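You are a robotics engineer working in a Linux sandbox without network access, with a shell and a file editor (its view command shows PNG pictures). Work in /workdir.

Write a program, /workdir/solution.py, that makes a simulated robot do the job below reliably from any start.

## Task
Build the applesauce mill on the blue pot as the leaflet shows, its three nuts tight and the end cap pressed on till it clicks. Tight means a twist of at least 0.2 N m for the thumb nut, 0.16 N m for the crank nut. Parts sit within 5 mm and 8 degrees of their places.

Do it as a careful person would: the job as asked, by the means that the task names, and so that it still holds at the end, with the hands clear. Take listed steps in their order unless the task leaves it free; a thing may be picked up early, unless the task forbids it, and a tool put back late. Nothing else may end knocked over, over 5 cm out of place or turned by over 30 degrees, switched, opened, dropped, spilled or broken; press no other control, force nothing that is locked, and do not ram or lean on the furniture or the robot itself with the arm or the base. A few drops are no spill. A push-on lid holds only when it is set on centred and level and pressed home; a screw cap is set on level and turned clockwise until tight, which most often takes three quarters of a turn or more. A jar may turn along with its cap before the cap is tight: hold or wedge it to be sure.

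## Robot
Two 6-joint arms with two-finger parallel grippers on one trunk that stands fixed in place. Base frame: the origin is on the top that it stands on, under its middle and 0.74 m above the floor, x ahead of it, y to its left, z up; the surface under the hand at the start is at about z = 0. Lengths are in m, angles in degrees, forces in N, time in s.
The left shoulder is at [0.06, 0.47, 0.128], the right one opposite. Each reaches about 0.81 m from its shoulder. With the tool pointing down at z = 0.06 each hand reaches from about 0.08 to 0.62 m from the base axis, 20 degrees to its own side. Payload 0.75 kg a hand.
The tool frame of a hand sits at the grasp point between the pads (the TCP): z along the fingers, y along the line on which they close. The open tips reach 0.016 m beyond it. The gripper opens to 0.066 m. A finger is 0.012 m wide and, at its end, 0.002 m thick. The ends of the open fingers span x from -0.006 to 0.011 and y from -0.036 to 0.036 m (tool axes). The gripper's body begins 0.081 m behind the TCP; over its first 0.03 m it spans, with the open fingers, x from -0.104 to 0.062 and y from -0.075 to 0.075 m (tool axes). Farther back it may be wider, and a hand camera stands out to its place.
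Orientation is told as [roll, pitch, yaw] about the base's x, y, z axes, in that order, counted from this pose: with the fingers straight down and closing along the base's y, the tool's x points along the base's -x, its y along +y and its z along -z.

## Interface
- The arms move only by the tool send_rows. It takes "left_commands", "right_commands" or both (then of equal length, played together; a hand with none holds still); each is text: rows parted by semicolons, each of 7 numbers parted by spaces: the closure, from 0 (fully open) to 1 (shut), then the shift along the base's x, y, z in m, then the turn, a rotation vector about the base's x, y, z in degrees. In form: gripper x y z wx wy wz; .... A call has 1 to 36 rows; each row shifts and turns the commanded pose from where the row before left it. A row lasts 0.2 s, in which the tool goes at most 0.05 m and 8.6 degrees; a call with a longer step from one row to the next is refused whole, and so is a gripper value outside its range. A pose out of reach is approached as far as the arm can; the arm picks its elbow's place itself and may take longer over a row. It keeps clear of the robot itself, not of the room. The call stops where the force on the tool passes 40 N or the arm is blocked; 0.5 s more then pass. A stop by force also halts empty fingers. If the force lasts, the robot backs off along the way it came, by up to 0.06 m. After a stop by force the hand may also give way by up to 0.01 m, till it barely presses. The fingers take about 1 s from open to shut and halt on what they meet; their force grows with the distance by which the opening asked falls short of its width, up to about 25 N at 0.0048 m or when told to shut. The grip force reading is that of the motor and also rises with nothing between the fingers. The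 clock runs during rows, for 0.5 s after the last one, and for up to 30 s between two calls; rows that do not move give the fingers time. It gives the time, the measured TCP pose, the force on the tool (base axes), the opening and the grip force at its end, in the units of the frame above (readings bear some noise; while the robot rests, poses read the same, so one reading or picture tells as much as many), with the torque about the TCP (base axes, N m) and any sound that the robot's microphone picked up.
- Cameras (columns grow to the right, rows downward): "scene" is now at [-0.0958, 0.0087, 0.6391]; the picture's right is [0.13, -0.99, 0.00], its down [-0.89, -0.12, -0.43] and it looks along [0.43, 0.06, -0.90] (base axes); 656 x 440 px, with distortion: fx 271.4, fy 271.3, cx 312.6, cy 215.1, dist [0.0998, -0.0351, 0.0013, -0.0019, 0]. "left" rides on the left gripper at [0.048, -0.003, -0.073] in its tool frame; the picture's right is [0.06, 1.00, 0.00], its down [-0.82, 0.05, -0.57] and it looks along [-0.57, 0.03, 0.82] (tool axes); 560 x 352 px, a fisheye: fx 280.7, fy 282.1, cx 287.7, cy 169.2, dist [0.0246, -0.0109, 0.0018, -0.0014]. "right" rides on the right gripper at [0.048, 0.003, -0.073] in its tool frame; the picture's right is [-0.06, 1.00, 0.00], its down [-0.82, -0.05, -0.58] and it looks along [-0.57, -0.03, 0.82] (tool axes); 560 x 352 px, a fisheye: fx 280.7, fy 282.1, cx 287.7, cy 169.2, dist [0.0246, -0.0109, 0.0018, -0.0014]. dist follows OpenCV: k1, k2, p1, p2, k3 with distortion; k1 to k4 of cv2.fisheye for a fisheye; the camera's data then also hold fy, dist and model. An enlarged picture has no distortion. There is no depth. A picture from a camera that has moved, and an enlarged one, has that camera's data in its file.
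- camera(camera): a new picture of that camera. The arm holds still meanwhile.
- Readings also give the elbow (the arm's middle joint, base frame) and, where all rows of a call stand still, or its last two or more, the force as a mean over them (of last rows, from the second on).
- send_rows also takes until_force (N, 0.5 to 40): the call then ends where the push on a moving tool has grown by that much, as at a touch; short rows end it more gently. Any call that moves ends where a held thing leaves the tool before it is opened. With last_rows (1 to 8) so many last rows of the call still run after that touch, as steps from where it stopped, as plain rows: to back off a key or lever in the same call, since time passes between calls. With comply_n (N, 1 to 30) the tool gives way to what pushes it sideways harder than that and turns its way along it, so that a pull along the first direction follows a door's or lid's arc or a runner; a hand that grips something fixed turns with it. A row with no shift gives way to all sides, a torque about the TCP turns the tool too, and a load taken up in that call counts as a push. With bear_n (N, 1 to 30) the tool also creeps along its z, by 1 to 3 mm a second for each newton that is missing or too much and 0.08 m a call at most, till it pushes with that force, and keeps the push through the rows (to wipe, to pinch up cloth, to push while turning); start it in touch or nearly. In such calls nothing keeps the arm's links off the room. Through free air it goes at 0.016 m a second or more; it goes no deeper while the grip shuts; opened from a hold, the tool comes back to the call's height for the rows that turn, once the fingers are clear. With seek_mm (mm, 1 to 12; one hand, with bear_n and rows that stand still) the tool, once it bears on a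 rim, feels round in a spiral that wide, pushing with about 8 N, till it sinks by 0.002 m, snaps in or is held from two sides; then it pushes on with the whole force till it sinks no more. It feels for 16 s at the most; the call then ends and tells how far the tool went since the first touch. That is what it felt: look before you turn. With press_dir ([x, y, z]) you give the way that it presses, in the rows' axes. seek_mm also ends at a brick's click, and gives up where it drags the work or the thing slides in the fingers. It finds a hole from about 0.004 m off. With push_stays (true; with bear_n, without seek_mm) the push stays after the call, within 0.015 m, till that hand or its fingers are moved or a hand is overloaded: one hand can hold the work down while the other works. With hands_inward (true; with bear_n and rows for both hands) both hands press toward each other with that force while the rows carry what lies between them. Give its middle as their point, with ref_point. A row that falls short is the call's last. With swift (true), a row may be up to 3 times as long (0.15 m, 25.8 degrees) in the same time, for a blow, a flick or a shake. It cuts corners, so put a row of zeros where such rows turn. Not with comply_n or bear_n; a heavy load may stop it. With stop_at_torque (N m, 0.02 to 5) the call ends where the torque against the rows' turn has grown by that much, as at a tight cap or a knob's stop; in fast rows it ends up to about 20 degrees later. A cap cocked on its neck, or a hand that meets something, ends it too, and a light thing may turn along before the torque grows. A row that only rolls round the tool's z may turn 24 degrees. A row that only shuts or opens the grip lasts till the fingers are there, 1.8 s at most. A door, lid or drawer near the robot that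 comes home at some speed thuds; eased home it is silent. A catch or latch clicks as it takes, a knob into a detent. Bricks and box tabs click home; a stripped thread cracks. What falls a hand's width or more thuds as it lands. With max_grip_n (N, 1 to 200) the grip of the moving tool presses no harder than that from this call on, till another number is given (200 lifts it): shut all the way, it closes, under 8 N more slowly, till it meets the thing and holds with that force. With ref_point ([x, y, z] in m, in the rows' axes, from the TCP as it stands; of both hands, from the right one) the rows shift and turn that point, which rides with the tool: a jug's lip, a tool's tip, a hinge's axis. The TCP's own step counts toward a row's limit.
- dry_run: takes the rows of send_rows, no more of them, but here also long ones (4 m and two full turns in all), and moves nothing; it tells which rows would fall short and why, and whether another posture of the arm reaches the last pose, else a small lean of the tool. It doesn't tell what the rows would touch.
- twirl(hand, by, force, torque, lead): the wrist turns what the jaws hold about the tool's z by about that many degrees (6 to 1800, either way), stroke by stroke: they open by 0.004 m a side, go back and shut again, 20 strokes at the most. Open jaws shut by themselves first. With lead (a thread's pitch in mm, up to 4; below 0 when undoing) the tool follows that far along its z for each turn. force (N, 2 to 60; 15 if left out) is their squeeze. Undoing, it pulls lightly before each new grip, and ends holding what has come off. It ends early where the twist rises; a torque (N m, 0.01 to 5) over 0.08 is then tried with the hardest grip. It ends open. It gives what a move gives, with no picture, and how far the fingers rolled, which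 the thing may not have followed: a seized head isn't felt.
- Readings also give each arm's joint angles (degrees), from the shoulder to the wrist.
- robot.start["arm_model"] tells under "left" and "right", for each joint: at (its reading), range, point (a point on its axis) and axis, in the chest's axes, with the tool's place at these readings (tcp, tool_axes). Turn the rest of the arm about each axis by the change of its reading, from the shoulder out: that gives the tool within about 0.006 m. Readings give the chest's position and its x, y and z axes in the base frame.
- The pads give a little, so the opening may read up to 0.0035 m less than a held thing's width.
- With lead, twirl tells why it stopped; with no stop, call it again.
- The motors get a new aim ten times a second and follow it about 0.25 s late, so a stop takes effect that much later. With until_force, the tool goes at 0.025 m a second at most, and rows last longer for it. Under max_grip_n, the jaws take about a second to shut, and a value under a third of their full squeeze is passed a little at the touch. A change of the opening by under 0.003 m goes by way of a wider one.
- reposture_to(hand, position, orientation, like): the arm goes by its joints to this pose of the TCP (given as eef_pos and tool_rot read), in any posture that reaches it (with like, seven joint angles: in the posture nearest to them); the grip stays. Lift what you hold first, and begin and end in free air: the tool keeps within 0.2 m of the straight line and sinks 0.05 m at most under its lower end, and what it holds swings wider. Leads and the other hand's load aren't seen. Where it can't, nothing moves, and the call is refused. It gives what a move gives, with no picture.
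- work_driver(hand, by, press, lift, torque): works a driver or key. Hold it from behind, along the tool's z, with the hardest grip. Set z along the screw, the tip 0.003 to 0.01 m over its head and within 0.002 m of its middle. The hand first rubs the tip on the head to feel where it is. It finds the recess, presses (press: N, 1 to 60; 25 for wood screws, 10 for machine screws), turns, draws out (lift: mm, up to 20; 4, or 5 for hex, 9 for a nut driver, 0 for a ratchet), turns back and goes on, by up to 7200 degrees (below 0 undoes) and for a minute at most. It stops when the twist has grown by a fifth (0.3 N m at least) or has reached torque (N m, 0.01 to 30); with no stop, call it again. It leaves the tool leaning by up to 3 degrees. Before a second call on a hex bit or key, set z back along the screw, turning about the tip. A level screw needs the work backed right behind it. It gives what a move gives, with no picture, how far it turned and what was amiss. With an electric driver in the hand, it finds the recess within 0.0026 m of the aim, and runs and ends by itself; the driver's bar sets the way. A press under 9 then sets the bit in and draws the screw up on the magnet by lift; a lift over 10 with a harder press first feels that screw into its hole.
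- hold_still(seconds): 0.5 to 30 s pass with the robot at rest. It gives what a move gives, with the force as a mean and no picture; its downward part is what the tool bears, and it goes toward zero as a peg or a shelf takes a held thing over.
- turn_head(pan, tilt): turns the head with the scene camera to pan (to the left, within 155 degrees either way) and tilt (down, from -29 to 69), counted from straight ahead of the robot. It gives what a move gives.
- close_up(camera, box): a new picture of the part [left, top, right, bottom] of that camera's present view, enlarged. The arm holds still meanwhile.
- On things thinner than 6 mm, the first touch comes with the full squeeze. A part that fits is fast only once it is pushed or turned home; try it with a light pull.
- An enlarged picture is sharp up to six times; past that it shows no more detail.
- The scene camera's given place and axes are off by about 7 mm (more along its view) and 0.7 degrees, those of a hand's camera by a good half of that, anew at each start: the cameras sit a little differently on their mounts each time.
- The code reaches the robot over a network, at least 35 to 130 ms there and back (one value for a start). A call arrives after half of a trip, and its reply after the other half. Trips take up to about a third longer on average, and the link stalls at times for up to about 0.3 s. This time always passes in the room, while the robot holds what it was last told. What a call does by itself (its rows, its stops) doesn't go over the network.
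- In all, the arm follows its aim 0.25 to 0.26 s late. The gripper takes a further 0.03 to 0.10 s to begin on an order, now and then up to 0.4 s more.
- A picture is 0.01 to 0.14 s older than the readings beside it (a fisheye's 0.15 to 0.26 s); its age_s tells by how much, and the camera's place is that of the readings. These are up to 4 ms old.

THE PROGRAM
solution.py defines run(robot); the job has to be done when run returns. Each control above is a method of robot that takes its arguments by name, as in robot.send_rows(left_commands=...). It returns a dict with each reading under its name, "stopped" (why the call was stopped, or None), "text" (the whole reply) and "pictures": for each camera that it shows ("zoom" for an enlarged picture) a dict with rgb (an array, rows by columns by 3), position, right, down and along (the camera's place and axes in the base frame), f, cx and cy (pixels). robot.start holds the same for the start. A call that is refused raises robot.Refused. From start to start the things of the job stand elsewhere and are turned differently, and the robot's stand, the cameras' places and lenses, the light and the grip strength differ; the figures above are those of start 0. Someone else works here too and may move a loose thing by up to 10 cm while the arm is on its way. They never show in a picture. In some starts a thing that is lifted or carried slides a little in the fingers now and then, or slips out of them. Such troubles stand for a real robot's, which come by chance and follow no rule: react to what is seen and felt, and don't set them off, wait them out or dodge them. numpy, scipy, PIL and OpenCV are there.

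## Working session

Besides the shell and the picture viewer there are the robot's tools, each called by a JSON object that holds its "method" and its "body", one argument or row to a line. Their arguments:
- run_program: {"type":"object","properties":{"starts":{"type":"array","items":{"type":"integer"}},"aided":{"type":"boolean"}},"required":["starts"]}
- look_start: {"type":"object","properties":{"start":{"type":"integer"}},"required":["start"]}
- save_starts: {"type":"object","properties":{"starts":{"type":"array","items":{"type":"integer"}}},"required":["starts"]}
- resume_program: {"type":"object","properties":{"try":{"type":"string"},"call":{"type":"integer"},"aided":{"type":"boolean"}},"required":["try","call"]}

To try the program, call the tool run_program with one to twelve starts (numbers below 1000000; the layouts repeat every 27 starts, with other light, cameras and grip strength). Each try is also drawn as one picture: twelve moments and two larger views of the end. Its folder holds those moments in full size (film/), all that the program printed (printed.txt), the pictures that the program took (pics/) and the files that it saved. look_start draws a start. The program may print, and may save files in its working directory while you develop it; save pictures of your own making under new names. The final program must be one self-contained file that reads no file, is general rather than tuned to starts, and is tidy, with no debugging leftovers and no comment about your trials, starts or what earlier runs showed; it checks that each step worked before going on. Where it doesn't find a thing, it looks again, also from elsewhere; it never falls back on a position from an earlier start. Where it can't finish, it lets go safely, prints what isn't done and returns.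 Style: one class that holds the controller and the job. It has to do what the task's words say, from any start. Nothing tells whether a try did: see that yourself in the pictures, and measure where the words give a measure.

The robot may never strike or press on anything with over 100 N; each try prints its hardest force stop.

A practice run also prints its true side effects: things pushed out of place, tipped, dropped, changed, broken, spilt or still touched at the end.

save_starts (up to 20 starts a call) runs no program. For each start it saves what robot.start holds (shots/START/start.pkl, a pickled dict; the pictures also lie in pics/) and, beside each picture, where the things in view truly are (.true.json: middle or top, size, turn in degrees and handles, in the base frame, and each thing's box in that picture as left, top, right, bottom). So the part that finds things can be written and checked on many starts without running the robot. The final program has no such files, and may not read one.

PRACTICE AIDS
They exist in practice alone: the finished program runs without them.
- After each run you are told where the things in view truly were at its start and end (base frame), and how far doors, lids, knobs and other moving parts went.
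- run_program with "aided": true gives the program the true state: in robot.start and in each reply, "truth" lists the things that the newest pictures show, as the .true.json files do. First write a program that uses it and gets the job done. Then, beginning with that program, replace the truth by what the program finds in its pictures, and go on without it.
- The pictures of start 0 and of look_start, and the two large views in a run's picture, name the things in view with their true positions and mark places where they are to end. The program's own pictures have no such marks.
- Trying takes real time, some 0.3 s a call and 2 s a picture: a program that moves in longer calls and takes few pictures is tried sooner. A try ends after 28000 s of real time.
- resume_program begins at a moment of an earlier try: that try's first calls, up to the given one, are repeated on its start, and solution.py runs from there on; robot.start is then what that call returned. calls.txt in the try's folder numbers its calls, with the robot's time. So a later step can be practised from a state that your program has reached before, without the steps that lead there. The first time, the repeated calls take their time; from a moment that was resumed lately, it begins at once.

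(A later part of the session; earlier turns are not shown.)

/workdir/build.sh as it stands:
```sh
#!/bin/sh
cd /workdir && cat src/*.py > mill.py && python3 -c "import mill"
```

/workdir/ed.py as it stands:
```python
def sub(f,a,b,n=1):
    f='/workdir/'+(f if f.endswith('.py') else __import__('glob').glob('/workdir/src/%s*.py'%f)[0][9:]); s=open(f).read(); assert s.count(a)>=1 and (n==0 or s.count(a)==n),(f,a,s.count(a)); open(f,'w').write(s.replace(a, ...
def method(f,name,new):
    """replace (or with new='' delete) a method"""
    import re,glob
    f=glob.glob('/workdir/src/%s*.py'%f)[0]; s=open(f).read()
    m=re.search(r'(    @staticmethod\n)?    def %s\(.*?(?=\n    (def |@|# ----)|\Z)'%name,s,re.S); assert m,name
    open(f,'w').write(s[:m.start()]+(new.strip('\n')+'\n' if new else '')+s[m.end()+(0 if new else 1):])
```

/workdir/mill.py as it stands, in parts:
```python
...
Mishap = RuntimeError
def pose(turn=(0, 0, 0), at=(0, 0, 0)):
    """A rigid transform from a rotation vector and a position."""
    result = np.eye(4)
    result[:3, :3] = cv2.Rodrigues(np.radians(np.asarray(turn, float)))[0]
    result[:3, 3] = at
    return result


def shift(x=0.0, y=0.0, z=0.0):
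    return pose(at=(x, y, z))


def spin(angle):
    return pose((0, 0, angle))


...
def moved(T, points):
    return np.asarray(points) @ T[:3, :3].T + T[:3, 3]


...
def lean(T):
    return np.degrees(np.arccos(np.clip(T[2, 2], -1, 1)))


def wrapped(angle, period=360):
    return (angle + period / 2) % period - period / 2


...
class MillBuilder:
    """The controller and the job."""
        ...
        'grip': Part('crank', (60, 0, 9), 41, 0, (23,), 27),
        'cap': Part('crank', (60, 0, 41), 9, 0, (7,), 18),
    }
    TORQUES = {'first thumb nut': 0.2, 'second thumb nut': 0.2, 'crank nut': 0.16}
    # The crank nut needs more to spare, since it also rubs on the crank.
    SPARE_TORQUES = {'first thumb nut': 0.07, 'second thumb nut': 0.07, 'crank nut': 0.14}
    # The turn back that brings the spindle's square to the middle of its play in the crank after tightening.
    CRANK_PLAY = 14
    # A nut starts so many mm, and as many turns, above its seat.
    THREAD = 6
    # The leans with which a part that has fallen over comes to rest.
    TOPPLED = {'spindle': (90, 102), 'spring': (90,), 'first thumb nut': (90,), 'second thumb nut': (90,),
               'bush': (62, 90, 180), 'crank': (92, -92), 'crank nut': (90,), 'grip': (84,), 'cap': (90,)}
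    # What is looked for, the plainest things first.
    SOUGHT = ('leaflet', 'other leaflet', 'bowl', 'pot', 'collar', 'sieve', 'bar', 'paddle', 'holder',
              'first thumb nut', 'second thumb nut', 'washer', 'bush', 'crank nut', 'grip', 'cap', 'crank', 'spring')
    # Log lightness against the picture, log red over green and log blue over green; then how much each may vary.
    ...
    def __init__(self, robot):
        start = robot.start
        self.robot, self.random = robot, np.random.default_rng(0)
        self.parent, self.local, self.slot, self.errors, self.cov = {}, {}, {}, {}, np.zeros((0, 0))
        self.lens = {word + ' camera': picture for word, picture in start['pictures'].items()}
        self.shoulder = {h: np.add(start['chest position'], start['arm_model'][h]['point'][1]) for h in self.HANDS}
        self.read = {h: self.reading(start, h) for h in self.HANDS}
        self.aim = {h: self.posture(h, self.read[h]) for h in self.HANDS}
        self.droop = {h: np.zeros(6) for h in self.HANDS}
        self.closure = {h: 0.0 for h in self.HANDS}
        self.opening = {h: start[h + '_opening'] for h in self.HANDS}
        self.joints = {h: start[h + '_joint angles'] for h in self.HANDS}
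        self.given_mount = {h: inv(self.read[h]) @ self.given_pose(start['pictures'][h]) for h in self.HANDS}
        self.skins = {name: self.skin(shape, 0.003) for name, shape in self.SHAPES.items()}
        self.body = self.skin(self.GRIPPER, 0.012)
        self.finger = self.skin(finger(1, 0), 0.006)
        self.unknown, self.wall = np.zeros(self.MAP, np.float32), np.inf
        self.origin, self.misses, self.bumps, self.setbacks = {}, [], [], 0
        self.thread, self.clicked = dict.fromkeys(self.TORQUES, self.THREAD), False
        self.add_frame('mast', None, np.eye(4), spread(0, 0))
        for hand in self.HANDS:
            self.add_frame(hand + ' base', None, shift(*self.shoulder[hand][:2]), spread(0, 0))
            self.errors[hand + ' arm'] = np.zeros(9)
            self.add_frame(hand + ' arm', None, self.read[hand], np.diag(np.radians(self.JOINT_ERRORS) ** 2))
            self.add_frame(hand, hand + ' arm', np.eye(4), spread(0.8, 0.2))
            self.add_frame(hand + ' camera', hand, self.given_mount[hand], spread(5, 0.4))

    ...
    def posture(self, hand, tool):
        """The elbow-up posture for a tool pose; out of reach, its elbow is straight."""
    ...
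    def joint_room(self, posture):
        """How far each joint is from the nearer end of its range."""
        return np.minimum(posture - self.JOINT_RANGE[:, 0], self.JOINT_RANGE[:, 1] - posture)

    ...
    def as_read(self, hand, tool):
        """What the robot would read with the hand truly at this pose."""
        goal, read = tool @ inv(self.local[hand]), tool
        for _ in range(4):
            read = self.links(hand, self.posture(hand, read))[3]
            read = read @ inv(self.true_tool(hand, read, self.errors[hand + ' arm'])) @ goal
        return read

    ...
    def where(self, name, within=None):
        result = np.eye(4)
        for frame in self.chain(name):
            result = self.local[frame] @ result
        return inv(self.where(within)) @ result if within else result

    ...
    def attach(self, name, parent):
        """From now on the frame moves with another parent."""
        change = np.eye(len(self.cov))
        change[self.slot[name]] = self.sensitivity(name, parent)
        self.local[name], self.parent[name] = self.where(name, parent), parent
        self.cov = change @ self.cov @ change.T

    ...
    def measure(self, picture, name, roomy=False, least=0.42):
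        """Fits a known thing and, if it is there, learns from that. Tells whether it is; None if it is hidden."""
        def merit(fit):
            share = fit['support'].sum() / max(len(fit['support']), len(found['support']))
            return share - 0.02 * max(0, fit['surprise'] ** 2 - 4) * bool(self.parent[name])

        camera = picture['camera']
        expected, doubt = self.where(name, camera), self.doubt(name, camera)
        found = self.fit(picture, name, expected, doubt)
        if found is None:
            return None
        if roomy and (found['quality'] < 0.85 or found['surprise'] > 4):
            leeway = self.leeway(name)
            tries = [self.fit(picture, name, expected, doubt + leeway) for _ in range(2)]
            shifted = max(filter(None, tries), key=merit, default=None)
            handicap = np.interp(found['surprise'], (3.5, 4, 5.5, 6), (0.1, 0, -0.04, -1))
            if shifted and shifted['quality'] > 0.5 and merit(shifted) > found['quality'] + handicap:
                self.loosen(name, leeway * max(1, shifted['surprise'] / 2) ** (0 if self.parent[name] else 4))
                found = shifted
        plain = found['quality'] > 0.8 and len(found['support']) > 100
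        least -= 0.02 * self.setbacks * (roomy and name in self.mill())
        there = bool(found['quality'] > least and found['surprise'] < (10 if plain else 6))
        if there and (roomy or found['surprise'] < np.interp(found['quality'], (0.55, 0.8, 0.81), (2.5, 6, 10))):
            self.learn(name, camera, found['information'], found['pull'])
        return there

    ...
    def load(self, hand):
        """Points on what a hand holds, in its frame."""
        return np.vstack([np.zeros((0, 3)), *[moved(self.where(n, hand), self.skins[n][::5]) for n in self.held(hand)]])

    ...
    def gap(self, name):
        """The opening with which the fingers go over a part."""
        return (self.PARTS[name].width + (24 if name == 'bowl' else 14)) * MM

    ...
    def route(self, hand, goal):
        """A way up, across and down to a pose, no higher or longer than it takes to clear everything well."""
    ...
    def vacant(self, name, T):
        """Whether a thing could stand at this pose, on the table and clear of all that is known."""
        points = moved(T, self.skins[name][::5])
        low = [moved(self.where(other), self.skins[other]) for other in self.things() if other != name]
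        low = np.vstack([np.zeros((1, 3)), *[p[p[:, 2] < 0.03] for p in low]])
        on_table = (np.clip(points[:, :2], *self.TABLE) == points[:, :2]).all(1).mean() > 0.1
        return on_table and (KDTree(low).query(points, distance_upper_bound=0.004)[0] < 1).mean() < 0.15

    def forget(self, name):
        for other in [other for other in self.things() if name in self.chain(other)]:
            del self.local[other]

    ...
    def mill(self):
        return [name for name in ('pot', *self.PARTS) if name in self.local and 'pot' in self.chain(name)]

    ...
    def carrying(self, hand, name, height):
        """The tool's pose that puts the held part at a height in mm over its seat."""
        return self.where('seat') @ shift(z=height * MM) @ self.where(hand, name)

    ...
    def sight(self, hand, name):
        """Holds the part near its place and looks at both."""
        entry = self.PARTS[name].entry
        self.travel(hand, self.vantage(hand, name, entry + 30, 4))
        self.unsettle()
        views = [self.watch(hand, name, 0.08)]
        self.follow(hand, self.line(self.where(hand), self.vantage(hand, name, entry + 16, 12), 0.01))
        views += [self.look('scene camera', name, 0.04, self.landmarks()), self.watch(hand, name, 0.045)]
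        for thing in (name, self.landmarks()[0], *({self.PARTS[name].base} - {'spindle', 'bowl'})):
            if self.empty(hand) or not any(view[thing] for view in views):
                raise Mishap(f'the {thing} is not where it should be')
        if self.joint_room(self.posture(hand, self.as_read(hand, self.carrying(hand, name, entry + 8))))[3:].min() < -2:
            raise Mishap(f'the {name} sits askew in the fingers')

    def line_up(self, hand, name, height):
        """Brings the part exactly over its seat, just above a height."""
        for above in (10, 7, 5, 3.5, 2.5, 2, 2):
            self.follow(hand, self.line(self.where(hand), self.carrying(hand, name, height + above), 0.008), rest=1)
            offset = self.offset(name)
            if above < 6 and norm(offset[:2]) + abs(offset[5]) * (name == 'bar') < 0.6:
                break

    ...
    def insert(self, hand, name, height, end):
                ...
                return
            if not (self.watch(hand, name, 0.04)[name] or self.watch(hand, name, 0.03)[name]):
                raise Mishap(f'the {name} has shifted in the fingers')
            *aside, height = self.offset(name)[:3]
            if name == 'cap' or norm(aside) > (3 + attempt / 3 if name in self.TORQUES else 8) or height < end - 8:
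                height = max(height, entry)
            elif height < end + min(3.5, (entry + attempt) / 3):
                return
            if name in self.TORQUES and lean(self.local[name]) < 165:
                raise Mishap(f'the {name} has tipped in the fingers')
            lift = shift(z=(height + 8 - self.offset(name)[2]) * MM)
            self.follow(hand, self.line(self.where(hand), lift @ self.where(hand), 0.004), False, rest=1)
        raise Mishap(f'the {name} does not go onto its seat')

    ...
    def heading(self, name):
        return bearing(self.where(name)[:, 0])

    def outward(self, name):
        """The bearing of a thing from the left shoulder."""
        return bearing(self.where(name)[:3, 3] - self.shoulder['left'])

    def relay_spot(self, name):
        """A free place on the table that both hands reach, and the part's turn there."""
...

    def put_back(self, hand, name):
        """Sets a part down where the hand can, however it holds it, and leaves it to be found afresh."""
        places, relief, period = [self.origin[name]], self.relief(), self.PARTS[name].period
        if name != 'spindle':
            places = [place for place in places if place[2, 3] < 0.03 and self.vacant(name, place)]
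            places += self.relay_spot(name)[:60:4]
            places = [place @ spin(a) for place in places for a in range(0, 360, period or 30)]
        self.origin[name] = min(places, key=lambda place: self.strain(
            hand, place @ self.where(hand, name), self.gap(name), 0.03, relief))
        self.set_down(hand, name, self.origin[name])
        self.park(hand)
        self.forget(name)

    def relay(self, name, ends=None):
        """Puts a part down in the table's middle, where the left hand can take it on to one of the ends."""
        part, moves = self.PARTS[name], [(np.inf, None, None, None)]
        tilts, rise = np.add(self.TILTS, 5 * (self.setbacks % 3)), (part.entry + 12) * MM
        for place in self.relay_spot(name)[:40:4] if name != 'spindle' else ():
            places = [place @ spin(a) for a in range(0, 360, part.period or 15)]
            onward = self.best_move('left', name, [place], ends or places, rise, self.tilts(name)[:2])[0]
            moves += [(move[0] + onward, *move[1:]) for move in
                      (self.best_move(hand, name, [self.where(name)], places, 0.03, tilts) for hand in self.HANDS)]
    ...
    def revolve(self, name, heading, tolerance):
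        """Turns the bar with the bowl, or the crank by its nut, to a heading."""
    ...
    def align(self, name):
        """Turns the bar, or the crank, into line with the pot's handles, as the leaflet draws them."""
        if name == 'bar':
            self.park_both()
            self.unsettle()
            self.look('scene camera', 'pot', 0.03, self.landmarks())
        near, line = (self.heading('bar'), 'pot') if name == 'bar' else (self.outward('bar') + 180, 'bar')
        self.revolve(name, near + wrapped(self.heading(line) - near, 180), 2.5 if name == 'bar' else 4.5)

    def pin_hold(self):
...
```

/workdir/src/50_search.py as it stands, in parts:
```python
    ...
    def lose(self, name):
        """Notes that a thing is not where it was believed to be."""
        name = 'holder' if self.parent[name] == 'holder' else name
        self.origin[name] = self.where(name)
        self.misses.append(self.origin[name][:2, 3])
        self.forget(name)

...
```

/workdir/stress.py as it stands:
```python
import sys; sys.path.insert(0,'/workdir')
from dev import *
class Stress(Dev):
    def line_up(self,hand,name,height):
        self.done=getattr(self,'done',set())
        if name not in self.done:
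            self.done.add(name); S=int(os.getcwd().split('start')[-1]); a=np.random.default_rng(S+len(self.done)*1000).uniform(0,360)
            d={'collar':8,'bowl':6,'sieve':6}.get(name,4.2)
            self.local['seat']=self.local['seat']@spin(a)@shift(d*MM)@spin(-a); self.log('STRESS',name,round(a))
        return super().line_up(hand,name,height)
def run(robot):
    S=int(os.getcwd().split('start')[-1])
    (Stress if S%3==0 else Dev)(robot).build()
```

```bash
cd /workdir && cat > e6.py <<'EOF'
from ed import *
sub('20',"""        least -= 0.02 * self.setbacks * (roomy and name in self.mill())
""","""        least -= 0.1 if name == 'spring' else 0.02 * self.setbacks * (roomy and name in self.mill())
""")
sub('60',"""        if self.joint_room(self.posture(hand, self.as_read(hand, self.carrying(hand, name, entry + 8))))[3:].min() < -2:
            raise Mishap(f'the {name} sits askew in the fingers')
""","")
sub('60',"""        for above in (10, 7, 5, 3.5, 2.5, 2, 2):
""","""        room = self.joint_room(self.posture(hand, self.as_read(hand, self.carrying(hand, name, height + 4))))
        if room[2] < -13 or room[3:].min() < -2:
            raise Mishap(f'the hand cannot reach the seat as it holds the {name}')
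        for above in (10, 7, 5, 3.5, 2.5, 2, 2):
""")
sub('60',"""            if name in self.TORQUES and lean(self.local[name]) < 165:
""","""            if lean(self.grasp[name] @ self.local[name]) > (15 if name in self.TORQUES else 25):
""")
sub('60',"""        self.origin[name] = self.where(name)
        self.attach(name, hand)""","""        self.origin[name], self.grasp[name] = self.where(name), grasp
        self.attach(name, hand)""")
sub('00',"self.origin, self.misses, self.bumps, self.setbacks = {}, [], [], 0","self.origin, self.grasp, self.misses, self.bumps, self.setbacks = {}, {}, [], [], 0")
EOF
python3 e6.py; cat src/50_search.py
```

```text
    # ---- Finding things on the table ----

    def miscolour(self, picture, name, T, careful=True):
        """A penalty for how unlike its own colour a thing would look at pose T in the camera's frame."""
        camera, points = picture['camera'], moved(T, self.skins[name][::len(self.skins[name]) // 200 + 1])
        if careful:
            points = points[self.in_sight(moved(self.where(camera), points), camera, but=[name])]
        pixels = self.project(picture, points)
        x, y = pixels[self.inside(picture, pixels)].astype(int).T
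        if len(x) < 10:
            return 1
        if 'level' not in picture:
            picture['level'] = np.log(np.median(picture['rgb'][::8, ::8], (0, 1)) + 8).mean()
        red, green, blue = np.log(np.median(picture['rgb'][y, x], 0) + 8)
        usual, leeway = next(colour for names, colour in self.COLOURS.items() if name in names)
        tint = np.array([(red + green + blue) / 3 - picture['level'], red - green, blue - green])
        return 0.04 * max(0, norm((tint - usual) / leeway) ** 2 - 1)

    def table_view(self, picture, offset=(0, 0, 0)):
        """The homography from a place on the table to the pixel of the point that lies at an offset from it."""
        lens = np.array([(picture['f'], 0, picture['cx']), (0, picture['f'], picture['cy']), (0, 0, 1)])
        return lens @ (inv(self.where(picture['camera'])) @ shift(*offset))[:3, [0, 1, 3]]

    def scan(self, picture, name):
        """Tries the model at all places on the table that an enlarged picture shows; gives the best, with scores."""
        camera, maps = self.where(picture['camera']), self.edge_maps(picture, 2)
        size = maps.shape[2] // 3, maps.shape[1] // 3
        onto_table = inv(self.table_view(picture)) @ np.diag([3, 3, 1])

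        def place(x, y):
            point = onto_table @ (x, y, 1)
            return shift(*point[:2] / point[2])

        scores, stances = [], self.stances(name)
        for stance in stances:
            T = inv(camera) @ place(size[0] / 2, size[1] / 2) @ stance
            eye = inv(T)[:3, 3]
            points, tangents, lifted = self.outline(self.SHAPES[name], eye, np.ptp(self.skins[name], axis=0).max() / 14)
            seen = np.flatnonzero(~self.hidden(self.SHAPES[name], lifted, eye))
            seen = seen[::len(seen) // 70 + 1]
            bins = self.traced(picture, T, points[seen], tangents[seen])[2]
            scores.append(sum(cv2.warpPerspective(maps[b], self.table_view(picture, point) @ onto_table, size,
                                                  borderValue=0.1, flags=cv2.INTER_NEAREST | cv2.WARP_INVERSE_MAP)
                              for b, point in zip(bins, moved(stance, points[seen]))) / len(seen))
        best, which = np.max(scores, 0), np.argmax(scores, 0)
        peaks = np.argwhere((best == cv2.dilate(best, np.ones((7, 7)))) & (best > 0.15))
        peaks = sorted(peaks, key=lambda peak: -best[tuple(peak)])[:40]
        poses = [(best[y, x], place(x, y) @ stances[which[y, x]]) for y, x in peaks]
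        return [(score - self.miscolour(picture, name, inv(camera) @ T, False), T) for score, T in poses]

    def resting(self, name, angle):
        """A thing on the table, with its middle over the origin and its top leaning toward x by an angle."""
        T = pose((0, abs(angle), 0)) @ spin(90 * np.sign(angle) * (name == 'crank'))
        points = moved(T, self.skins[name])
        return shift(*-points.mean(0)[:2], -points[:, 2].min()) @ T if name in self.TOPPLED else T

    def stances(self, name):
        """The poses in which a thing may rest over the origin. One that has gone astray may have fallen over."""
        turns = {'pot': range(0, 180, 12), 'bowl': range(0, 180, 9), 'paddle': range(0, 180, 12),
                 'bar': range(0, 180, 5), 'crank': range(0, 360, 10), 'holder': range(0, 90, 10), 'spindle': ()}
        ways = [(turn, 0) for turn in turns.get(name, [0])]
        if name in self.origin:
            step = {'spindle': 6, 'crank': 10}.get(name, 20)
            ways += itertools.product(range(0, 360, step), self.TOPPLED.get(name, ()))
        return [spin(turn) @ self.resting(name, angle) for turn, angle in ways]

    def vacant(self, name, T):
        """Whether a thing could stand at this pose, on the table and clear of all that is known."""
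        points = moved(T, self.skins[name][::5])
        low = [moved(self.where(other), self.skins[other]) for other in self.things() if other != name]
        low = np.vstack([np.zeros((1, 3)), *[p[p[:, 2] < 0.03] for p in low]])
        on_table = (np.clip(points[:, :2], *self.TABLE) == points[:, :2]).all(1).mean() > 0.1
        return on_table and (KDTree(low).query(points, distance_upper_bound=0.004)[0] < 1).mean() < 0.15

    def forget(self, name):
        for other in [other for other in self.things() if name in self.chain(other)]:
            del self.local[other]

    def best_turn(self, picture, name, T):
        """The turn about its own axis with which a thing at pose T in the camera's frame matches the picture best."""
        def score(turn):
            pixels, _, bins, _ = self.traced(picture, T @ turn, *self.visible_outline(picture, name, T @ turn))
            x, y = np.round(pixels).astype(int).T
            return (self.edge_maps(picture, 2)[bins, y, x] - 0.2).sum()

        return max((spin(a) for a in range(0, 180, 3)), key=score)

    def claim(self, camera, name, guess):
        """Looks closely at a guess. If the thing is there, it is known from now on."""
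        def attempt(T):
            turn = {'leaflet': 1.5, 'other leaflet': 1.5}.get(name, 7 if len(self.stances(name)) > 1 else 0)
            self.local[name] = T
            leeway = self.level(name, (4, 4, 0.2), (0.3, 0.3, turn)) + spread(1, 3) * self.toppled(name)
            self.add_frame(name, None, T, leeway)
            return self.fit(picture, name, self.where(name, camera), self.doubt(name, camera))

        def merit(T):
            fit = attempt(T)
            return fit['quality'] - 0.05 * self.toppled(name) if fit else 0

        self.add_frame(name, None, guess, spread(0, 0))
        picture = self.take(camera, self.around(name, 0.025))
        found = picture and attempt(guess)
        if found and name in ('pot', 'bowl', 'paddle'):
            found = attempt(guess @ self.best_turn(picture, name, found['pose']))
        elif found and name in ('crank', 'spindle'):
            about_turn = pose((0, 0, 180), (0.06, 0, 0)) if name == 'crank' else pose((180, 0, 0), (0, 0, 0.109))
            found = attempt(max(guess, guess @ about_turn, key=merit))
        elif found and name in self.origin and name in self.TOPPLED:
            found = attempt(max([self.middle(name) @ stance for stance in self.stances(name)], key=merit))
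        if not (found and found['quality'] - self.miscolour(picture, name, found['pose']) > 0.5
                and self.vacant(name, self.where(camera) @ found['pose'])):
            self.forget(name)
            return False
        self.loosen(name, self.level(name, (30, 30, 0), 0) + spread(3, 1) * ('leaflet' in name))
        self.learn(name, camera, found['information'], found['pull'])
        if name == 'holder' and 'spindle' not in self.local:
            self.add_frame('spindle', name, shift(z=0.005), spread((0.4, 0.4, 0.2), (0.7, 0.7, 5)))
        return True

    def search(self, pictures, names):
        """Finds those of the things that are not known yet and that the pictures show."""
        camera, least = pictures[0]['camera'], 0.2 - 0.05 * self.setbacks
        for name in [name for name in names if name not in self.local]:
            guesses = [guess for picture in pictures for guess in self.scan(picture, name) if guess[0] > least]
            tried = []
            for _, T in sorted(guesses, key=lambda g: (sum(norm(g[1][:2, 3] - p) < 0.015 for p in self.misses), -g[0])):
                if len(tried) == 3 + self.setbacks:
                    break
                points = moved(T, self.skins[name][::len(self.skins[name]) // 60 + 1])
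                if (all(norm(points.mean(0) - middle) > 0.012 for middle in tried)
                        and self.in_sight(points, camera).mean() > 0.25 and self.vacant(name, T)):
                    tried.append(points.mean(0))
                    if self.claim(camera, name, T):
                        break

    def table_tiles(self):
        corners = itertools.product(((-0.02, 0.33), (0.27, 0.75)), ((0.17, 0.62), (-0.19, 0.24), (-0.56, -0.12)))
        return [self.take('scene camera', list(itertools.product(x, y, [0]))) for x, y in corners]

    def chart_clutter(self, tiles):
        """Sharp edges on the table that no known thing explains are other people's things, of unknown height."""
        cell = np.array([(0, self.CELL, self.MAP_CORNER[0]), (self.CELL, 0, self.MAP_CORNER[1]), (0, 0, 1)])
        edges = np.zeros(self.MAP, np.float32)
        for tile in tiles:
            tint = np.log(tile['smooth'] + 25)
            steps = norm(cv2.morphologyEx(tint, cv2.MORPH_GRADIENT, np.ones((4, 4))), axis=2)
            steps = cv2.warpPerspective(cv2.dilate(steps, np.ones((3, 3))), self.table_view(tile) @ cell,
                                        self.MAP[::-1], flags=cv2.WARP_INVERSE_MAP)
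            edges = np.maximum(edges, steps)
        places = np.indices(self.MAP).reshape(2, -1).T * self.CELL + self.MAP_CORNER
        clutter = (edges > 0.3).ravel()
        for offset in 0.011 * np.array([(0, 0), (1, 1), (1, -1), (-1, 1), (-1, -1), (1, 0), (-1, 0), (0, 1), (0, -1)]):
            clutter[clutter] = self.in_sight(np.pad(places[clutter] + offset, ((0, 0), (0, 1))), 'scene camera')
        clutter = cv2.morphologyEx(clutter.reshape(self.MAP).astype(np.float32), cv2.MORPH_CLOSE, np.ones((9, 9)))
        self.unknown = 0.065 * cv2.dilate(cv2.medianBlur(clutter, 5), np.ones((5, 5)))
        # Behind the hindmost thing there may be a wall, and the robot keeps its arms well off its mast.
        self.wall = max(moved(self.where(name), self.skins[name])[:, 0].max() for name in self.things())
        self.unknown[(norm(places - (-0.02, 0), axis=1) < 0.07).reshape(self.MAP)] = 0.3

    def viewpoint(self, places, hope):
        """The hand and the pose from which most of the hopeful places can be seen, and which of them those are."""
        relief, views = self.relief(), []
        for place in self.random.choice(places, 150, p=hope / hope.sum()):
            hand, tilt = self.HANDS[self.random.integers(2)], self.random.uniform(-10, 25)
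            tool = self.tool_at(place, bearing(place - self.shoulder[hand]) + self.random.uniform(-100, 100), tilt)
            tool = tool @ shift(0.03, 0, -self.random.uniform(0.15, 0.28))
            strain = self.strain(hand, tool, self.WIDEST, 0, relief)
            if strain < 12:
                camera = tool @ self.local[hand + ' camera']
                x, y, z = moved(inv(camera), places).T
                seen = (abs(x) < 0.7 * z) & (-0.6 * z < y) & (y < -0.05 * z)
                seen[seen] = self.in_sight(places[seen], None, self.HANDS, camera[:3, 3])
                views.append((hope @ seen / (1 + strain / 30), hand, tool, seen))
        if not views:
            raise Mishap('no hand can look at the table')
        return max(views, key=lambda view: view[0])[1:]

    def hunt(self, names, looks):
        """Looks for missing things with the hands' cameras, first in hidden places and where they were last."""
        (x0, y0), (x1, y1) = self.TABLE
        places = np.mgrid[x0 + 0.03:x1 - 0.02:0.015, y0 + 0.05:y1 - 0.02:0.015, 0.003:0.004].reshape(3, -1).T
        places = places[self.relief()[1][self.cells(places)] < 0]
        hope = np.where(self.in_sight(places, 'scene camera'), 0.03, 1)
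        for name in set(names) & set(self.origin):
            hope[norm((places - self.origin[name][:3, 3])[:, :2], axis=1) < 0.13] *= 40
        for _ in range(looks):
            if all(name in self.local for name in names):
                break
            hand, tool, seen = self.viewpoint(places, hope)
            hope[seen] *= 0.02
            self.use(hand)
            self.open_to(hand, self.WIDEST)
            self.travel(hand, tool)
            camera = self.where(hand + ' camera')
            self.search([self.take(hand + ' camera', moved(camera, [(x - 0.36, -0.65, 1), (x + 0.36, 0.1, 1)]))
                         for x in (-0.5, 0, 0.5)], names)

    def lose(self, name):
        """Notes that a thing is not where it was believed to be."""
        name = 'holder' if self.parent[name] == 'holder' else name
        self.origin[name] = self.where(name)
        self.misses.append(self.origin[name][:2, 3])
        self.forget(name)

    def review(self):
        """Looks whether the things on the table still stand where they were, and finds those that were moved."""
        tiles, camera = self.table_tiles(), 'scene camera'
        loose = [name for name in self.SOUGHT[2:] if name in self.local and not self.parent[name]]
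        for name in [name for name in loose if name != 'pot' or self.mill() == ['pot']]:
            fits = [self.fit(tile, name, self.where(name, camera), self.doubt(name, camera)) for tile in tiles]
            if max((fit['quality'] for fit in fits if fit), default=1) < 0.45:
                before = dict(self.local), self.cov.copy()
                self.forget(name)
                self.search(tiles, [name])
                if name not in self.local:
                    self.local, self.cov = before

    def locate(self, name):
        """Finds a missing thing: near where it was last, anywhere on the table, or at last from close by."""
        if name == 'spindle':
            self.forget('holder')
            self.locate('holder')
            if name not in self.origin or self.look('scene camera', name, 0.03)[name] is not False:
                return
            self.forget(name)
        self.park_both()
        if name in self.origin:
            corners = np.array(list(itertools.product((-0.13, 0.13), (-0.13, 0.13), [0])))
            picture = self.take('scene camera', corners + self.origin[name][:3, 3] * (1, 1, 0))
            if picture:
                self.search([picture], [name])
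        if name not in self.local:
            self.search(self.table_tiles(), [name])
        self.hunt([name], 12)
        if name not in self.local:
            raise Mishap(f'the {name} is nowhere to be seen')

    def survey(self):
        """Gets the arms out of the way and finds all that is on the table."""
        for hand in self.HANDS:
            self.reset_aim(hand)
            self.learn_mount(hand)
            self.park(hand)
        self.note(self.robot.turn_head(pan=0, tilt=57))
        self.add_frame('scene camera', None, self.given_pose(self.take('scene camera')), spread((6, 6, 10), 0.7))
        self.search([self.take('scene camera', [(0.7, 2, 0.6), (0, -2, 0)])], self.SOUGHT[:2])
        tiles = self.table_tiles()
        self.search(tiles, self.SOUGHT[2:])
        self.chart_clutter(tiles)
        if not all(name in self.local for name in self.SOUGHT[2:]):
            self.hunt(self.SOUGHT[2:], 8)
            self.chart_clutter(tiles)
```

```bash
cd /workdir && cat > t7.py <<'EOF'
import pickle,glob,numpy as np,re
from mill import *
R=MillBuilder.JOINT_RANGE
for d in sorted(glob.glob('runs/03[4-9]*')+glob.glob('runs/04*')):
    try: f=open(d+'/moves.pkl','rb')
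    except: continue
    L={int(l.split()[0]):l.split('LINE')[1].strip() for l in open(d+'/log.txt') if ' LINE ' in l}
    out=[]
    while 1:
        try: r=pickle.load(f)
        except: break
        if r[0]-2 in L and r[4]:
            p=r[4][-1]; room=np.minimum(p-R[:,0],R[:,1]-p)
            if room[2]<2 or room[3:].min()<1: out.append((r[0],L[r[0]-2],room[2:].round().tolist()))
    if out: print(d[5:],out)
EOF
python3 t7.py
```

```text
040_start307 [(820, 'crank 19.7', [10.0, 124.0, -4.0, 119.0])]
041_start312 [(879, 'crank 20', [17.0, 112.0, 0.0, 102.0])]
041_start315 [(352, 'spring 71', [8.0, 148.0, -15.0, 151.0]), (366, 'spring 11.3', [22.0, 144.0, -4.0, 146.0])]
041_start318 [(823, 'crank 15.4', [-14.0, 116.0, -18.0, 48.0])]
```

```bash
cd /workdir && cat > e6.py <<'EOF'
from ed import *
method('60','put_back','''    def put_back(self, hand, name):
        """Sets a part down where the hand can, as upright as it can, and leaves it to be found afresh."""
        def strain(place):
            return self.strain(hand, place @ self.where(hand, name), self.gap(name), 0.03, relief)

        places, relief, period = [self.origin[name]], self.relief(), self.PARTS[name].period
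        if name != 'spindle':
            places = [place for place in places if place[2, 3] < 0.03 and self.vacant(name, place)]
            places += self.relay_spot(name)[:60:4]
            places = [place @ spin(a) for place in places for a in range(0, 360, period or 30)]
        for angle in (0, 8, -8, 16, -16, 24, -24, 36, -36):
            leaning = pose(angle * self.where(hand, name)[:3, 1])
            leaning[2, 3] = -moved(leaning, self.skins[name])[:, 2].min()
            place = min((place @ leaning for place in places), key=strain)
            if strain(place) < np.inf:
                self.set_down(hand, name, place)
                self.park(hand)
                self.origin[name] = place
                return self.forget(name)
        raise Mishap(f'there is no place to set the {name} down')
''')
sub('60',"""        near, line = (self.heading('bar'), 'pot') if name == 'bar' else (self.outward('bar') + 180, 'bar')
        self.revolve(name, near + wrapped(self.heading(line) - near, 180), 2.5 if name == 'bar' else 4.5)
""","""            near, line, tolerance = self.heading('bar'), self.heading('pot') + self.BOWL_DRAG, 2.5
        else:
            near, line, tolerance = self.outward('bar') + 180, self.heading('bar'), 4.5
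        self.revolve(name, near + wrapped(line - near, 180), tolerance)
""")
sub('00',"""    # A nut starts""","""    # How far the tightening of the crank nut drags the bowl round, clockwise.
    BOWL_DRAG = 2
    # A nut starts""")
EOF
python3 e6.py; ./build.sh; cat > t7.py <<'EOF'
from dev import *
class M(MillBuilder):
    def set_down(self,hand,name,place): print(place.round(3),lean(place),self.posture(hand,place@self.where(hand,name))); print(len(self.route(hand,shift(z=.025)@place@self.where(hand,name))))
    def park(self,h): pass
m=load('041_start312',1382,M)
s=load('041_start312','mishap_1384'); m.unknown=s.unknown; m.lens=s.lens
t=time.time(); m.put_back('left','cap'); print(time.time()-t)
EOF
OMP_NUM_THREADS=1 python3 t7.py; grep -n "def align" -A14 mill.py
```

```text
[[-0.   -0.99  0.14  0.24]
 [ 1.    0.    0.03 -0.01]
 [-0.03  0.14  0.99  0.  ]
 [ 0.    0.    0.    1.  ]] 7.999591322623491 [ -85.58   55.6    64.32   48.34   76.7  -117.8 ]
34
0.2932753562927246
1776:    def align(self, name):
1777-        """Turns the bar, or the crank, into line with the pot's handles, as the leaflet draws them."""
1778-        if name == 'bar':
1779-            self.park_both()
1780-            self.unsettle()
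1781-            self.look('scene camera', 'pot', 0.03, self.landmarks())
1782-            near, line, tolerance = self.heading('bar'), self.heading('pot') + self.BOWL_DRAG, 2.5
1783-        else:
1784-            near, line, tolerance = self.outward('bar') + 180, self.heading('bar'), 4.5
1785-        self.revolve(name, near + wrapped(line - near, 180), tolerance)
1786-
1787-    def pin_hold(self):
1788-        """How the right hand stops the crank: nearly level, under the left hand, with the pin between its fingers."""
1789-        return self.tool_at((0.054, 0, 0.03), 180, 80)
1790-
```

```bash
cd /workdir && ./build.sh; cp stress.py solution.py; awk 'length>120' mill.py | wc -l; df -h /workdir | tail -1
```

```text
0
/dev/vda        252G   24G   58G  30% /
```

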